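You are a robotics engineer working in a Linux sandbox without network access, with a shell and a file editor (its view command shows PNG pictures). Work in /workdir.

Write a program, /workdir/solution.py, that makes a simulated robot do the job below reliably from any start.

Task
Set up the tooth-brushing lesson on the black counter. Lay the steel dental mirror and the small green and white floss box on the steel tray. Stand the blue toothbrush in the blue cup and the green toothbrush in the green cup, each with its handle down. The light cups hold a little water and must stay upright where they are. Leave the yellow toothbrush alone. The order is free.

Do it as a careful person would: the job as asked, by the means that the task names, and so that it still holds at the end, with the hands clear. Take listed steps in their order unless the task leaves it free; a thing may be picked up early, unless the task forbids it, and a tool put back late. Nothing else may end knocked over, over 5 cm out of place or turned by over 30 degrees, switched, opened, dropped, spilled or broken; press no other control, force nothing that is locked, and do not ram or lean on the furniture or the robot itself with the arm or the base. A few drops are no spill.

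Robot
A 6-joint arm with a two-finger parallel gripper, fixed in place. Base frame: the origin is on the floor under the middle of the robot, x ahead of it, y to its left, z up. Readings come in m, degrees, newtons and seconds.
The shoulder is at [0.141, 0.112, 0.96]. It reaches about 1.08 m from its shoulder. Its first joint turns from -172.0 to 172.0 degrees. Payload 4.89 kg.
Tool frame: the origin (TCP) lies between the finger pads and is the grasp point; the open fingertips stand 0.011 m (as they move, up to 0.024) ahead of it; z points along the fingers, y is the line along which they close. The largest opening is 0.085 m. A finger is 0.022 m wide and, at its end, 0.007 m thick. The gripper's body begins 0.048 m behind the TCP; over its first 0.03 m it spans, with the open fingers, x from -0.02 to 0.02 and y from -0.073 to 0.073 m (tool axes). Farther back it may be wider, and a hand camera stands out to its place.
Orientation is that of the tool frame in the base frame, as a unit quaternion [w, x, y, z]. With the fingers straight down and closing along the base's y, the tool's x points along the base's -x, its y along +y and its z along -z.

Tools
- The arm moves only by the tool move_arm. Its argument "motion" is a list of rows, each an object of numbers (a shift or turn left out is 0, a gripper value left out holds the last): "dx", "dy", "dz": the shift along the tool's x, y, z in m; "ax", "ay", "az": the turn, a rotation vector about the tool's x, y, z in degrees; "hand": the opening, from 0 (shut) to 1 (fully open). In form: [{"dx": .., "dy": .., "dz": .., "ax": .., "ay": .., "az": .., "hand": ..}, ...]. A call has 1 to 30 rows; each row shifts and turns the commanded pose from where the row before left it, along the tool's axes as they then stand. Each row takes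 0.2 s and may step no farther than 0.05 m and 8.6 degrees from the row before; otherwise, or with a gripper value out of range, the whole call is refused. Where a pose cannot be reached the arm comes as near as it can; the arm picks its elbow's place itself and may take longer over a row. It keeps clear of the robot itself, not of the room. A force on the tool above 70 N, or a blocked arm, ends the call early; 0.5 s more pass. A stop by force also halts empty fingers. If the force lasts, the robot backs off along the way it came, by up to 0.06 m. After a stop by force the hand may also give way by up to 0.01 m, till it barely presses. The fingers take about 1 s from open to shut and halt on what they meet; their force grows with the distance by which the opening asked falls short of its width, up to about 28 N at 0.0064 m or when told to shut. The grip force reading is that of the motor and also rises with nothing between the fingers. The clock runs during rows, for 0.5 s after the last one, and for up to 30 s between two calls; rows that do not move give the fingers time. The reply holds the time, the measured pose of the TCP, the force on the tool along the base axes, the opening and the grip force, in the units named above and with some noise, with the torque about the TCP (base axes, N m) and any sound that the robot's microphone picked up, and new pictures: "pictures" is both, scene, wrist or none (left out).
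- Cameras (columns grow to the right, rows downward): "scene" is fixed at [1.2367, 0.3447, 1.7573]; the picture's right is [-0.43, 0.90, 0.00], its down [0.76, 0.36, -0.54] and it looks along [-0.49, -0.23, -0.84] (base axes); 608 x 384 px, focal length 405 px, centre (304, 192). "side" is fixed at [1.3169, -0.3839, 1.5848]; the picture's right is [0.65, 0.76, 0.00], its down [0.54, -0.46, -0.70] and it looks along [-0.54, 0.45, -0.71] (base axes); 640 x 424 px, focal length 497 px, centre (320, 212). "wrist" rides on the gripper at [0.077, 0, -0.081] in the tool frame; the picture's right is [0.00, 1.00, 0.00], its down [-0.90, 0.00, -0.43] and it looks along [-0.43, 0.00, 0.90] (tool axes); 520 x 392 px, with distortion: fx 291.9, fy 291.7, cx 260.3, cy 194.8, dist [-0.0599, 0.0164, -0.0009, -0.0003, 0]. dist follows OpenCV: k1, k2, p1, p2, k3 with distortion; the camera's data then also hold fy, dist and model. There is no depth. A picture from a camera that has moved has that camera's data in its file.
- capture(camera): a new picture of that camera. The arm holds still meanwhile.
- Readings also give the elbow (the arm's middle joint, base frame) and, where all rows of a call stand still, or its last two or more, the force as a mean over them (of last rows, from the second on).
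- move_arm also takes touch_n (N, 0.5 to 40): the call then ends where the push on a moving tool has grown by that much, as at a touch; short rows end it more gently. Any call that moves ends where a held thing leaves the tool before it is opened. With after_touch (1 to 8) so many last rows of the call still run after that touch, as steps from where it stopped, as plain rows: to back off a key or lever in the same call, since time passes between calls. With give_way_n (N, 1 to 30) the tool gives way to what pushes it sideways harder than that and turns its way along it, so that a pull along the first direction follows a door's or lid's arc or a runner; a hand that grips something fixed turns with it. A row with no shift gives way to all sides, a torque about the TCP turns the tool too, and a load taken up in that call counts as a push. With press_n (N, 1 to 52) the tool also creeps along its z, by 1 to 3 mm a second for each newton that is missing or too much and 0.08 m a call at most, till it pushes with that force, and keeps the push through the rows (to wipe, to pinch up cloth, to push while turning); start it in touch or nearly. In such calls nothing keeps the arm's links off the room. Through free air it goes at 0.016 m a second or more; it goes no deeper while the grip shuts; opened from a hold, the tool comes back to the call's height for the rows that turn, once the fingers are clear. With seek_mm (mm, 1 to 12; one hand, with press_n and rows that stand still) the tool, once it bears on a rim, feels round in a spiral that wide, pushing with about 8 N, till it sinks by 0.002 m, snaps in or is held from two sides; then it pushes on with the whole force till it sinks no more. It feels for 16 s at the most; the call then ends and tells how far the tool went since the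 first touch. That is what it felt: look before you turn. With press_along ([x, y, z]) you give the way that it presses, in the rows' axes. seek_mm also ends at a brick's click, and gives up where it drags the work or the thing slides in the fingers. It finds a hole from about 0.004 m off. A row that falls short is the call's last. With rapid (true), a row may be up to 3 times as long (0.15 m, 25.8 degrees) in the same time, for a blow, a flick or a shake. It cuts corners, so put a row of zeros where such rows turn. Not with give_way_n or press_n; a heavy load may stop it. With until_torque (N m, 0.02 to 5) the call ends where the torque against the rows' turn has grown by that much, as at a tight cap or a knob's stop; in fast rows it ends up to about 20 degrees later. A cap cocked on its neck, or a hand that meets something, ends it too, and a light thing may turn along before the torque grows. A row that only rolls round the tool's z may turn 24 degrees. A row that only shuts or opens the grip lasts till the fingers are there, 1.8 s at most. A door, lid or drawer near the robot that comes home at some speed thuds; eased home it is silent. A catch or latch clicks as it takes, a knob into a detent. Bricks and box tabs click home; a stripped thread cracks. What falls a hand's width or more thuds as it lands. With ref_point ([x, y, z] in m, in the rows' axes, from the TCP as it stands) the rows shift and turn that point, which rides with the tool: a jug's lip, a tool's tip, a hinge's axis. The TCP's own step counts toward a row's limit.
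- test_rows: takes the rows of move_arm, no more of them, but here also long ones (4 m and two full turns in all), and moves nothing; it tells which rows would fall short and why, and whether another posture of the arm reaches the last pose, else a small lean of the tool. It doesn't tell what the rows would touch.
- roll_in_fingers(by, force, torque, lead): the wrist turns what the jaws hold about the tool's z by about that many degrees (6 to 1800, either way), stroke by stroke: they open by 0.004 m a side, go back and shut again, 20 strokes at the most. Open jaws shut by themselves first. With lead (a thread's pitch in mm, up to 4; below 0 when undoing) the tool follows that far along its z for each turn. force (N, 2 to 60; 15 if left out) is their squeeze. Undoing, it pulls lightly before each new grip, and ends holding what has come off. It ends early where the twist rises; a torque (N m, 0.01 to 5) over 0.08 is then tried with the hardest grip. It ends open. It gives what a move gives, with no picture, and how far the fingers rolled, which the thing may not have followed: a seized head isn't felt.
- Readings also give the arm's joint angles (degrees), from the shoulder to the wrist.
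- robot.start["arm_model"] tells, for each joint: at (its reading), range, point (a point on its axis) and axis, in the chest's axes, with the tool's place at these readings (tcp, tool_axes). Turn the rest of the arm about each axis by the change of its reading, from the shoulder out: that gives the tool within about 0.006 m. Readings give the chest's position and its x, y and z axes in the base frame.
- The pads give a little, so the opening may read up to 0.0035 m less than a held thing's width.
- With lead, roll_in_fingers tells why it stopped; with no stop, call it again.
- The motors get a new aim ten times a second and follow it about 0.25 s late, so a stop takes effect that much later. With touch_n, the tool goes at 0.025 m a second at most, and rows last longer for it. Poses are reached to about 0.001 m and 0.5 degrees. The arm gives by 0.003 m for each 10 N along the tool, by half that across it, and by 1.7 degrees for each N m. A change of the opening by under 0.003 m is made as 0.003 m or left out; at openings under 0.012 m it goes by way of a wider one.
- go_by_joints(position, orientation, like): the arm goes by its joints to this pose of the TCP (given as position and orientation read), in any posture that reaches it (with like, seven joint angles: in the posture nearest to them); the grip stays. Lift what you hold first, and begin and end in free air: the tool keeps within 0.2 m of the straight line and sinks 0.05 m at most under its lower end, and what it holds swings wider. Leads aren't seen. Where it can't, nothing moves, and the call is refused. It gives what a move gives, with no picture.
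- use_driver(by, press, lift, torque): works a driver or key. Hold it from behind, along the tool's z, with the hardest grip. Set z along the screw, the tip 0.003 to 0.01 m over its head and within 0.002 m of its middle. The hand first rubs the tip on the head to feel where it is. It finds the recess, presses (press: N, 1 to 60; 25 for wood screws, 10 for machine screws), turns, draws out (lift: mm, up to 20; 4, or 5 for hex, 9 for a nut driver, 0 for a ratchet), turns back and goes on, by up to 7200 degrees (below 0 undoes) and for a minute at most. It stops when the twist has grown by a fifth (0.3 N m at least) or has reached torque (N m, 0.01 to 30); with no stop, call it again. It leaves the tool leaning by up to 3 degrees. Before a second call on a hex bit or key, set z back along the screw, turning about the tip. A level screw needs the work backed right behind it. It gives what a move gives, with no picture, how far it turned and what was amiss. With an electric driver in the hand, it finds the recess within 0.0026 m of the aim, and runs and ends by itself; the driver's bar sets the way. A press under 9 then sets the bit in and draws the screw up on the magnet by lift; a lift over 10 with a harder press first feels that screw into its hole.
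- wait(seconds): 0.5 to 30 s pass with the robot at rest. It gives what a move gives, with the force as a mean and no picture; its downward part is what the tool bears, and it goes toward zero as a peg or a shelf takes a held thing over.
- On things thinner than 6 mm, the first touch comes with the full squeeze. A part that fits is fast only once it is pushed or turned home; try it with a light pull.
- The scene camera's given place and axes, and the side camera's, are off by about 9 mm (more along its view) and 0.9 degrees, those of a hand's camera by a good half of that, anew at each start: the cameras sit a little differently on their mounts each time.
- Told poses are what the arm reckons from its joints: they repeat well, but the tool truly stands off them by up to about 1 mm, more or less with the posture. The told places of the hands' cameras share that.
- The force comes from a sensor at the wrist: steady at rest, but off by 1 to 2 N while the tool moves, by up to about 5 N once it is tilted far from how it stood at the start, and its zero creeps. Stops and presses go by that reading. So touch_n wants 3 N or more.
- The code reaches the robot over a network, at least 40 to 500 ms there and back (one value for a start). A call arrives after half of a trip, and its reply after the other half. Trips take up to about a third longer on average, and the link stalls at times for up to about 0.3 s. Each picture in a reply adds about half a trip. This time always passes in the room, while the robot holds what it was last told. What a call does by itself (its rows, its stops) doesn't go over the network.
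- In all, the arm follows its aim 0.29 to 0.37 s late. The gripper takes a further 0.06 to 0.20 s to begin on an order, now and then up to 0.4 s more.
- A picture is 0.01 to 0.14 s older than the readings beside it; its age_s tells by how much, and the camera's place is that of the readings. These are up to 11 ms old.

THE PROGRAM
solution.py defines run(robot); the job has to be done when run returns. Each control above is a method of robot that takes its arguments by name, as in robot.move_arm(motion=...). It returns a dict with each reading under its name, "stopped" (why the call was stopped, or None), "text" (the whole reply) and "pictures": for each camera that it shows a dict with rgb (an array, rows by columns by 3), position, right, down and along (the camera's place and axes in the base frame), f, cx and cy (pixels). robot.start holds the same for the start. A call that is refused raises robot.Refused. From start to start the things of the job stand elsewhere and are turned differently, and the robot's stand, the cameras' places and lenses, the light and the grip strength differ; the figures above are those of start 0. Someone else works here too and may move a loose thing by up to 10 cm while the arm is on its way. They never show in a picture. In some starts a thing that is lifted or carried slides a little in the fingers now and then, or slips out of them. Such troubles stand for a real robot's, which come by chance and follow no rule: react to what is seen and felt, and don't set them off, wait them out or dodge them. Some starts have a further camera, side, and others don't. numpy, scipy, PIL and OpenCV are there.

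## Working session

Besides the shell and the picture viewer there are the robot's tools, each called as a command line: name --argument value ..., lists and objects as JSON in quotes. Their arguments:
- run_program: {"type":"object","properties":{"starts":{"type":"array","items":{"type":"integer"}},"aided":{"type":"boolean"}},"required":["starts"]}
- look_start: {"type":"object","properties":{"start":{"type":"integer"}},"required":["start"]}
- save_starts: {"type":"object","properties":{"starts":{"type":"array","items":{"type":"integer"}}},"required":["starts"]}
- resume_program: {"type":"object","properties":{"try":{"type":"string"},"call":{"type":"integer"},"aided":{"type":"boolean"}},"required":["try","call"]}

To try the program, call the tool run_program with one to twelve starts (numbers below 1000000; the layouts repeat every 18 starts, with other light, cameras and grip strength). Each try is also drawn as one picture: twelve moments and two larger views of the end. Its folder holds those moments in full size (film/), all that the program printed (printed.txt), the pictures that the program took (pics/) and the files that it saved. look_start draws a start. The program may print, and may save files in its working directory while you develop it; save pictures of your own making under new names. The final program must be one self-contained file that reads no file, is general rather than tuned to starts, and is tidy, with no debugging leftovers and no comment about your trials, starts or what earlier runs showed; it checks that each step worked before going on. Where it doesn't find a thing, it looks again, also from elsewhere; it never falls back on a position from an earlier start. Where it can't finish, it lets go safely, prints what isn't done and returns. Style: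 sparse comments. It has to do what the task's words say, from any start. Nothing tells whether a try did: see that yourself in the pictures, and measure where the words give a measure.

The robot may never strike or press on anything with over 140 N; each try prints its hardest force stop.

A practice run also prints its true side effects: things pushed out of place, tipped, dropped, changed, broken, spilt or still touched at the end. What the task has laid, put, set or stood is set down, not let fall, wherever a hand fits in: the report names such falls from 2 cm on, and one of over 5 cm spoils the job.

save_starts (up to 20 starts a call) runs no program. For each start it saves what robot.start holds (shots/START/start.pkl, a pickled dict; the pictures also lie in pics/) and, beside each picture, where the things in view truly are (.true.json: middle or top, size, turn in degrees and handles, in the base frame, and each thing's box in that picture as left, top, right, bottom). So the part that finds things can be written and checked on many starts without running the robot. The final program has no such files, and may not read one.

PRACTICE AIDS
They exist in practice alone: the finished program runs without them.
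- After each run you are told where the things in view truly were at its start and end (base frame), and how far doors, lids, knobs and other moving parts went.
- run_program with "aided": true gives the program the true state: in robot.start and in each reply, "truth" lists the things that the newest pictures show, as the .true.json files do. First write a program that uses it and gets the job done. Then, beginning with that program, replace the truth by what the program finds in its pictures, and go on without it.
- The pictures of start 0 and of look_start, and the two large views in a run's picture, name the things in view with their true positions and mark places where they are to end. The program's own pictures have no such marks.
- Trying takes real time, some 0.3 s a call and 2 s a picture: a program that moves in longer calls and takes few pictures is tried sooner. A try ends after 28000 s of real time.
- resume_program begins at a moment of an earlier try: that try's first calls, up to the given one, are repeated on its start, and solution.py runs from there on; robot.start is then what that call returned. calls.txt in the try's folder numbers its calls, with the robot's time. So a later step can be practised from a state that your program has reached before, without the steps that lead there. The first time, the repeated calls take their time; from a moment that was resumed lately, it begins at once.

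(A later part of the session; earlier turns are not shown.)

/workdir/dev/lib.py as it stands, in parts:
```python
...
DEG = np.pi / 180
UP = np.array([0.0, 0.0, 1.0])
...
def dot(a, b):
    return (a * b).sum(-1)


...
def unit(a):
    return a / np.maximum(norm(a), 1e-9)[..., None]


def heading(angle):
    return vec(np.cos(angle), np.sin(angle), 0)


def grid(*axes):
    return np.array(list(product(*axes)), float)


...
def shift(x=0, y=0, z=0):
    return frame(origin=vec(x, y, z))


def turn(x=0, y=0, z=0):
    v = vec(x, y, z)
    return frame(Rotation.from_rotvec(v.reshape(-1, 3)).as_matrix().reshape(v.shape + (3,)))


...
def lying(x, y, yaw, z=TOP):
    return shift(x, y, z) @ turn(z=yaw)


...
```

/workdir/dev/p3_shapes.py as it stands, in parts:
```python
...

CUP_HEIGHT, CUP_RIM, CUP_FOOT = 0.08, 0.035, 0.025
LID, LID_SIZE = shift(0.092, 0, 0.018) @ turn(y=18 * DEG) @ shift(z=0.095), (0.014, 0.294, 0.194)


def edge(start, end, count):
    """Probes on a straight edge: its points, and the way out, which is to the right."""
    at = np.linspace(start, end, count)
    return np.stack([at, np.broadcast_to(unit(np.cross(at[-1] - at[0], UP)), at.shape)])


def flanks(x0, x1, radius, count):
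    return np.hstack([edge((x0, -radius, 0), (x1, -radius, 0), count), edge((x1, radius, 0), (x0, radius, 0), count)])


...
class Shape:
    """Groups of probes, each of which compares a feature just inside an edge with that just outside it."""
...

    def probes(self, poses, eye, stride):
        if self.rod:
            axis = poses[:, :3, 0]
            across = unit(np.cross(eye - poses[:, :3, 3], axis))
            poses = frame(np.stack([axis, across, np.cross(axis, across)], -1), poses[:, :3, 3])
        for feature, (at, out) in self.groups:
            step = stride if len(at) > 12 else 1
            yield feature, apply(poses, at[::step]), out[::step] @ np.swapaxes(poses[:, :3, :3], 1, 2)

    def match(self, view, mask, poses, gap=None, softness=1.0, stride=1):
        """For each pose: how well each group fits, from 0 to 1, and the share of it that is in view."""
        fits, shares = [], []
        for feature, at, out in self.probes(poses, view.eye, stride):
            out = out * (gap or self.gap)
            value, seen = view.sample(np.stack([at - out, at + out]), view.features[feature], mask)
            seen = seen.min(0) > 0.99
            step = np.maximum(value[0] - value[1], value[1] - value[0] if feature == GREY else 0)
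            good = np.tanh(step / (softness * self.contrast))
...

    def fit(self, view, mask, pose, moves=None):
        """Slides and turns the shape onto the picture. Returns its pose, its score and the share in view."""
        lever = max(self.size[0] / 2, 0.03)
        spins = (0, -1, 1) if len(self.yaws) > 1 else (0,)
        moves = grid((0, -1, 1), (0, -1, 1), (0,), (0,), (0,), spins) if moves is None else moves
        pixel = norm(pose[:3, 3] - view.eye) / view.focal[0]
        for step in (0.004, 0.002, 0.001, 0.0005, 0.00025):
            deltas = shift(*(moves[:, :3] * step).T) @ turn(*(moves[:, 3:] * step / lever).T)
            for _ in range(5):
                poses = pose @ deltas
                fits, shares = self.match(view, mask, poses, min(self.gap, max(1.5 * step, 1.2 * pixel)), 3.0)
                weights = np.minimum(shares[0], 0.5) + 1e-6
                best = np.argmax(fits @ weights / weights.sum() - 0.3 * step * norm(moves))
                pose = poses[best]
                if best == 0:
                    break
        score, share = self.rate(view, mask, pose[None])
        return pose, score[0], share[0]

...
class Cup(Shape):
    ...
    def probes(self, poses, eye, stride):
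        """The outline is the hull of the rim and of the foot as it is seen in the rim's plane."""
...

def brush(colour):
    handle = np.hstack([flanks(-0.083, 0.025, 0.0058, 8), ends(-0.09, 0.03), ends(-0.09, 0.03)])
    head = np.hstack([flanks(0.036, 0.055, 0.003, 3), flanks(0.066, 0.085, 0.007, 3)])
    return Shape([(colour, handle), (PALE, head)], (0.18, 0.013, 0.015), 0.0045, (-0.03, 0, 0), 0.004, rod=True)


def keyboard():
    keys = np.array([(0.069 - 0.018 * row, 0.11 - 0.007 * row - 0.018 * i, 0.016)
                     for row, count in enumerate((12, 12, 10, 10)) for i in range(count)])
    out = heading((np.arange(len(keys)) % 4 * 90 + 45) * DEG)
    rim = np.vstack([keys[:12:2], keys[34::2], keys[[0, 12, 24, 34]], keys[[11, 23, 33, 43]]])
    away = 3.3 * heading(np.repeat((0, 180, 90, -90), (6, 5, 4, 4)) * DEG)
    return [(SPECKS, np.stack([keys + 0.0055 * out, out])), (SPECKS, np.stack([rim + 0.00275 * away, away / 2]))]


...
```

View /workdir/v/a.png

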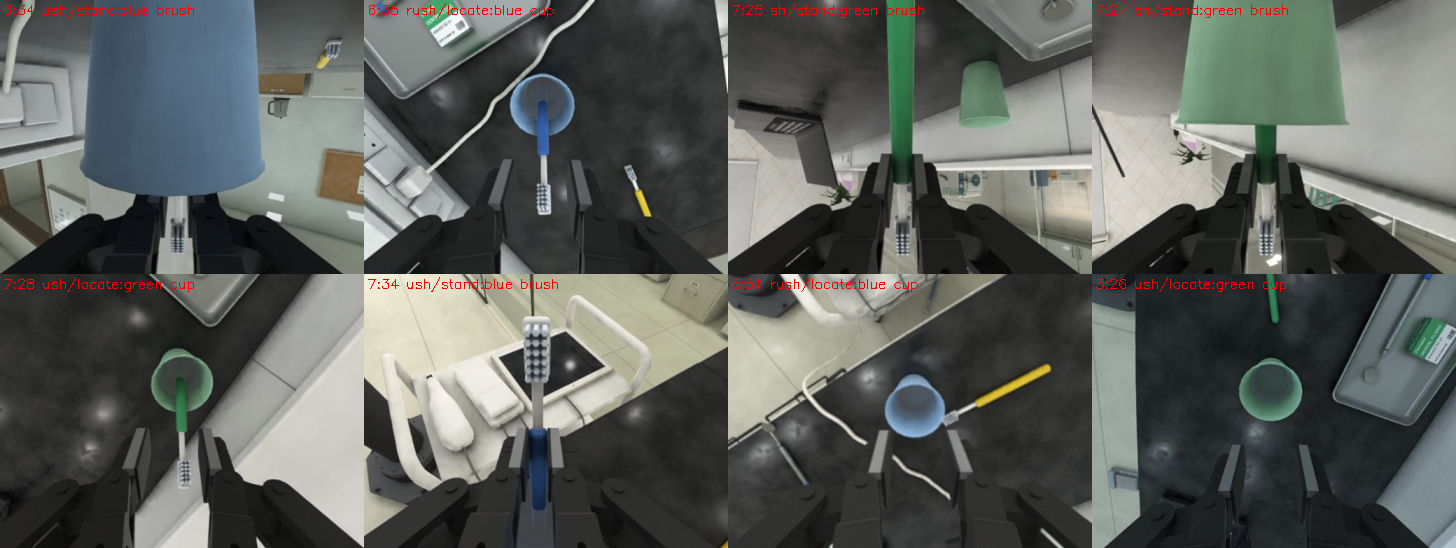

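```bash
cd /workdir/dev && python3 - <<'E'
p=open('p3_shapes.py').read()
a=p.index('    def probes(self, poses, eye, stride):\n        """The outline is the hull'); b=p.index('def brush(colour)')
p=p[:a]+'''    def probes(self, poses, eye, stride):
        """The outline: the foot's near arc, two sides, and the rim's far arc or, seen from below, its near arc."""
        base = poses[:, None, :3, 3]
        x, y, height = np.moveaxis(eye - base, -1, 0)
        spread = np.arccos(np.minimum(cup_radius(height) / np.hypot(x, y), 1))
        arcs = np.arange(-172.5, 180, 15) * DEG
        on_rim = np.abs(arcs) >= spread
        arcs = np.where(on_rim & (height < CUP_HEIGHT), np.pi - arcs, arcs)
        out = heading(np.arctan2(y, x) + np.hstack([arcs, spread * np.repeat((1, -1), 4)]))
        level = CUP_HEIGHT * np.hstack([on_rim, np.where(spread > 0, np.tile((0.2, 0.4, 0.6, 0.8), 2), 1)])[..., None]
        at = base + out * cup_radius(level) + level * UP
        upright = (np.arange(32) >= 24)[:, None] & (spread[..., None] > 0)
        across = unit(np.cross(np.where(upright, out / 8 + UP, np.cross(UP, out)), at - eye))
        yield self.seed, at, across * np.sign(dot(across, at - base - CUP_HEIGHT / 2 * UP))[..., None]


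'''+p[b:]
p=p.replace('''def edge(start, end, count):''','''def cup_radius(height):
    return CUP_FOOT + (CUP_RIM - CUP_FOOT) * height / CUP_HEIGHT


def edge(start, end, count):''')
p=p.replace('''CUP_HEIGHT, CUP_RIM, CUP_FOOT = 0.08, 0.035, 0.025
''','''CUP_HEIGHT, CUP_RIM, CUP_FOOT = 0.08, 0.035, 0.025
FLOOR = 0.004
''')
p=p.replace('''def keyboard():''','''def held_handle(colour):
    parts = (flanks(-0.085, 0.026, 0.006, 30), edge((0.029, -0.004, 0.002), (0.029, 0.004, 0.002), 5),
             edge((-0.089, 0.003, 0.002), (-0.089, -0.003, 0.002), 5))
    return Shape([(colour, part) for part in parts], (0.18, 0.013, 0.015), 0.0045, (0, 0, 0), 0.004, contrast=0.7)


def keyboard():''')
p=p.replace('''    def fit(self, view, mask, pose, moves=None):''','''    def fit(self, view, mask, pose):''')
p=p.replace('''        moves = grid((0, -1, 1), (0, -1, 1), (0,), (0,), (0,), spins) if moves is None else moves
''','''        moves = grid((0, -1, 1), (0, -1, 1), spins)
''')
p=p.replace('''            deltas = shift(*(moves[:, :3] * step).T) @ turn(*(moves[:, 3:] * step / lever).T)
''','''            deltas = lying(*(moves * step / (1, 1, lever)).T, z=0)
''')
open('p3_shapes.py','w').write(p)
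E
sed -i 's/p,sco,sha=SHAPES\[name\].fit(v,v.open,poses\[k\],grid.*/p,sco=poses[k],0/' t_cup.py; sh ../build.sh; python3 t_cup.py | grep " H "; cat t_plan.py; cat t_fp.py
```

```text
9 25 gr H cup 0.96 share 0.62 moved 4 ['0.47', '0.31', '0.43', '0.39'] || stand 0.82/1.00 lean 30 fit 0.00 (  1   2  1.0) 60
9 32 bl H cup 0.99 share 0.56 moved 4 ['0.38', '0.38', '0.24', '0.21'] || stand 0.68/1.00 lean 30 fit 0.00 (  1   2  0.0) 61
3 32 bl H cup 0.99 share 0.62 moved 2 ['0.46', '0.24', '0.30', '0.23'] || stand 0.81/1.00 lean 26 fit 0.00 (  2  -0  2.0) 60
6 34 bl H cup 0.61 share 0.50 moved 3 ['0.09', '0.04', '0.12', '0.37'] || stand 0.81/1.00 lean 30 fit 0.00 (  1   2 -1.0) 60
7 27 gr H cup 0.95 share 0.59 moved 4 ['0.43', '0.55', '0.46', '0.68'] || stand 0.62/1.00 lean 30 fit 0.00 ( -0  -2 -1.0) 60
import sys,time,os; sys.path[:0]=['dev','.']
from lib import *; from data import *
C=pickle.load(open('dev/cache2.pkl','rb')) if os.path.exists('dev/cache2.pkl') else {}
for n,d,tr in surveys():
    if n not in C:
        m=np.zeros(6); V=[View(s['pic'],m,s['tool'],s['opening']) for s in d['shots']]
        S=Scene(Counter(V),m); S.survey(V,list(SHAPES)); C[n]=S
    S=C[n]; K=Kinematics(d['start']); P=Planner(K,S)
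    print(n,'cord',len(S.cord),'missed',S.missed,'err',[float(round(norm(S.poses[k][:2,3]-tr[k][:2])*1e3,1)) for k in tr if k in S.poses and 'yel' not in k])
    for k in GOALS:
        if GOALS[k] not in S.poses: continue
        t=time.time(); g,c=P.pick(k)
        if g is None: print('   ',k,'NONE; anywhere:',P.grasps(k,True)[1][:2]); continue
        T,c2=P.to_goal(k,inv(g)); G=S.poses[k]@g
        print('    %-11s cost %.1f+%.1f x %.0f z-axis %s cam %+d q6 %4.0f | goal tilt %.0f q %s t %.1f'%(k,c-c2,c2,1e3*(g@shift(z=.022))[0,3],np.round(np.arcsin(g[:2,2])/DEG),round(g[0,0]),K.joints(G)[5]/DEG,tilt_of(T)/DEG,np.round(K.joints(T)/DEG),time.time()-t))
pickle.dump(C,open('dev/cache2.pkl','wb'))
import sys,time; sys.path[:0]=['dev','.']
from lib import *; from data import *; from mont import mont
cache=pickle.load(open('dev/cache.pkl','rb')); K=sys.argv[1].split(',')
FP={k:[] for k in K}; TP={k:[] for k in K}
def draw(v,k,P,z):
    u=v.pixels(P[:3,3]+[0,0,.03*('cup' in k)]); M=np.array([[z,0,120-z*u[0]],[0,z,120-z*u[1]]])
    im=cv2.warpAffine(v.rgb[...,::-1].astype('u1'),M,(240,240))
    for _,at,o in SHAPES[k].probes(P[None],v.eye,1):
        for p in v.pixels(at[0]): cv2.circle(im,tuple(np.round(M@[*p,1]).astype(int)),0,(0,0,255),-1)
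    return im
for n,d,tr in surveys():
    m,poses,c=cache[n]; V=[View(s['pic'],m,s['tool'],s['opening']) for s in d['shots']]; S=Scene(c,m); S.poses=poses
    for k in K:
        if k not in poses: continue
        for v in V:
            f=S.track(v,k,poses[k],0.003); z=1.1 if k=='tray' else 2
            if f[2]>.6: TP[k].append((f[1],draw(v,k,f[0],z),f'{n} T {f[1]:.2f} {f[2]:.2f}'))
            mk=S.mask(v,k); v.hide(mk,box_corners(poses[k],SHAPES[k].size*[1,1,2]+.03)); f=SHAPES[k].search(v,mk,c)
            if f and f[2]>.4: FP[k].append((f[1],draw(v,k,f[0],z),f'{n} F {f[1]:.2f} {f[2]:.2f}'))
L=[]
for k in K:
    a=sorted(FP[k],key=lambda x:-x[0])[:5]; a+=[(0,np.zeros((240,240,3),'u1'),'')]*(5-len(a)); L+=a+sorted(TP[k],key=lambda x:x[0])[:3]
    print(k,[x[2] for x in L[-8:]])
mont([x[1] for x in L],8,'v/a.png',labels=[x[2] for x in L])
```

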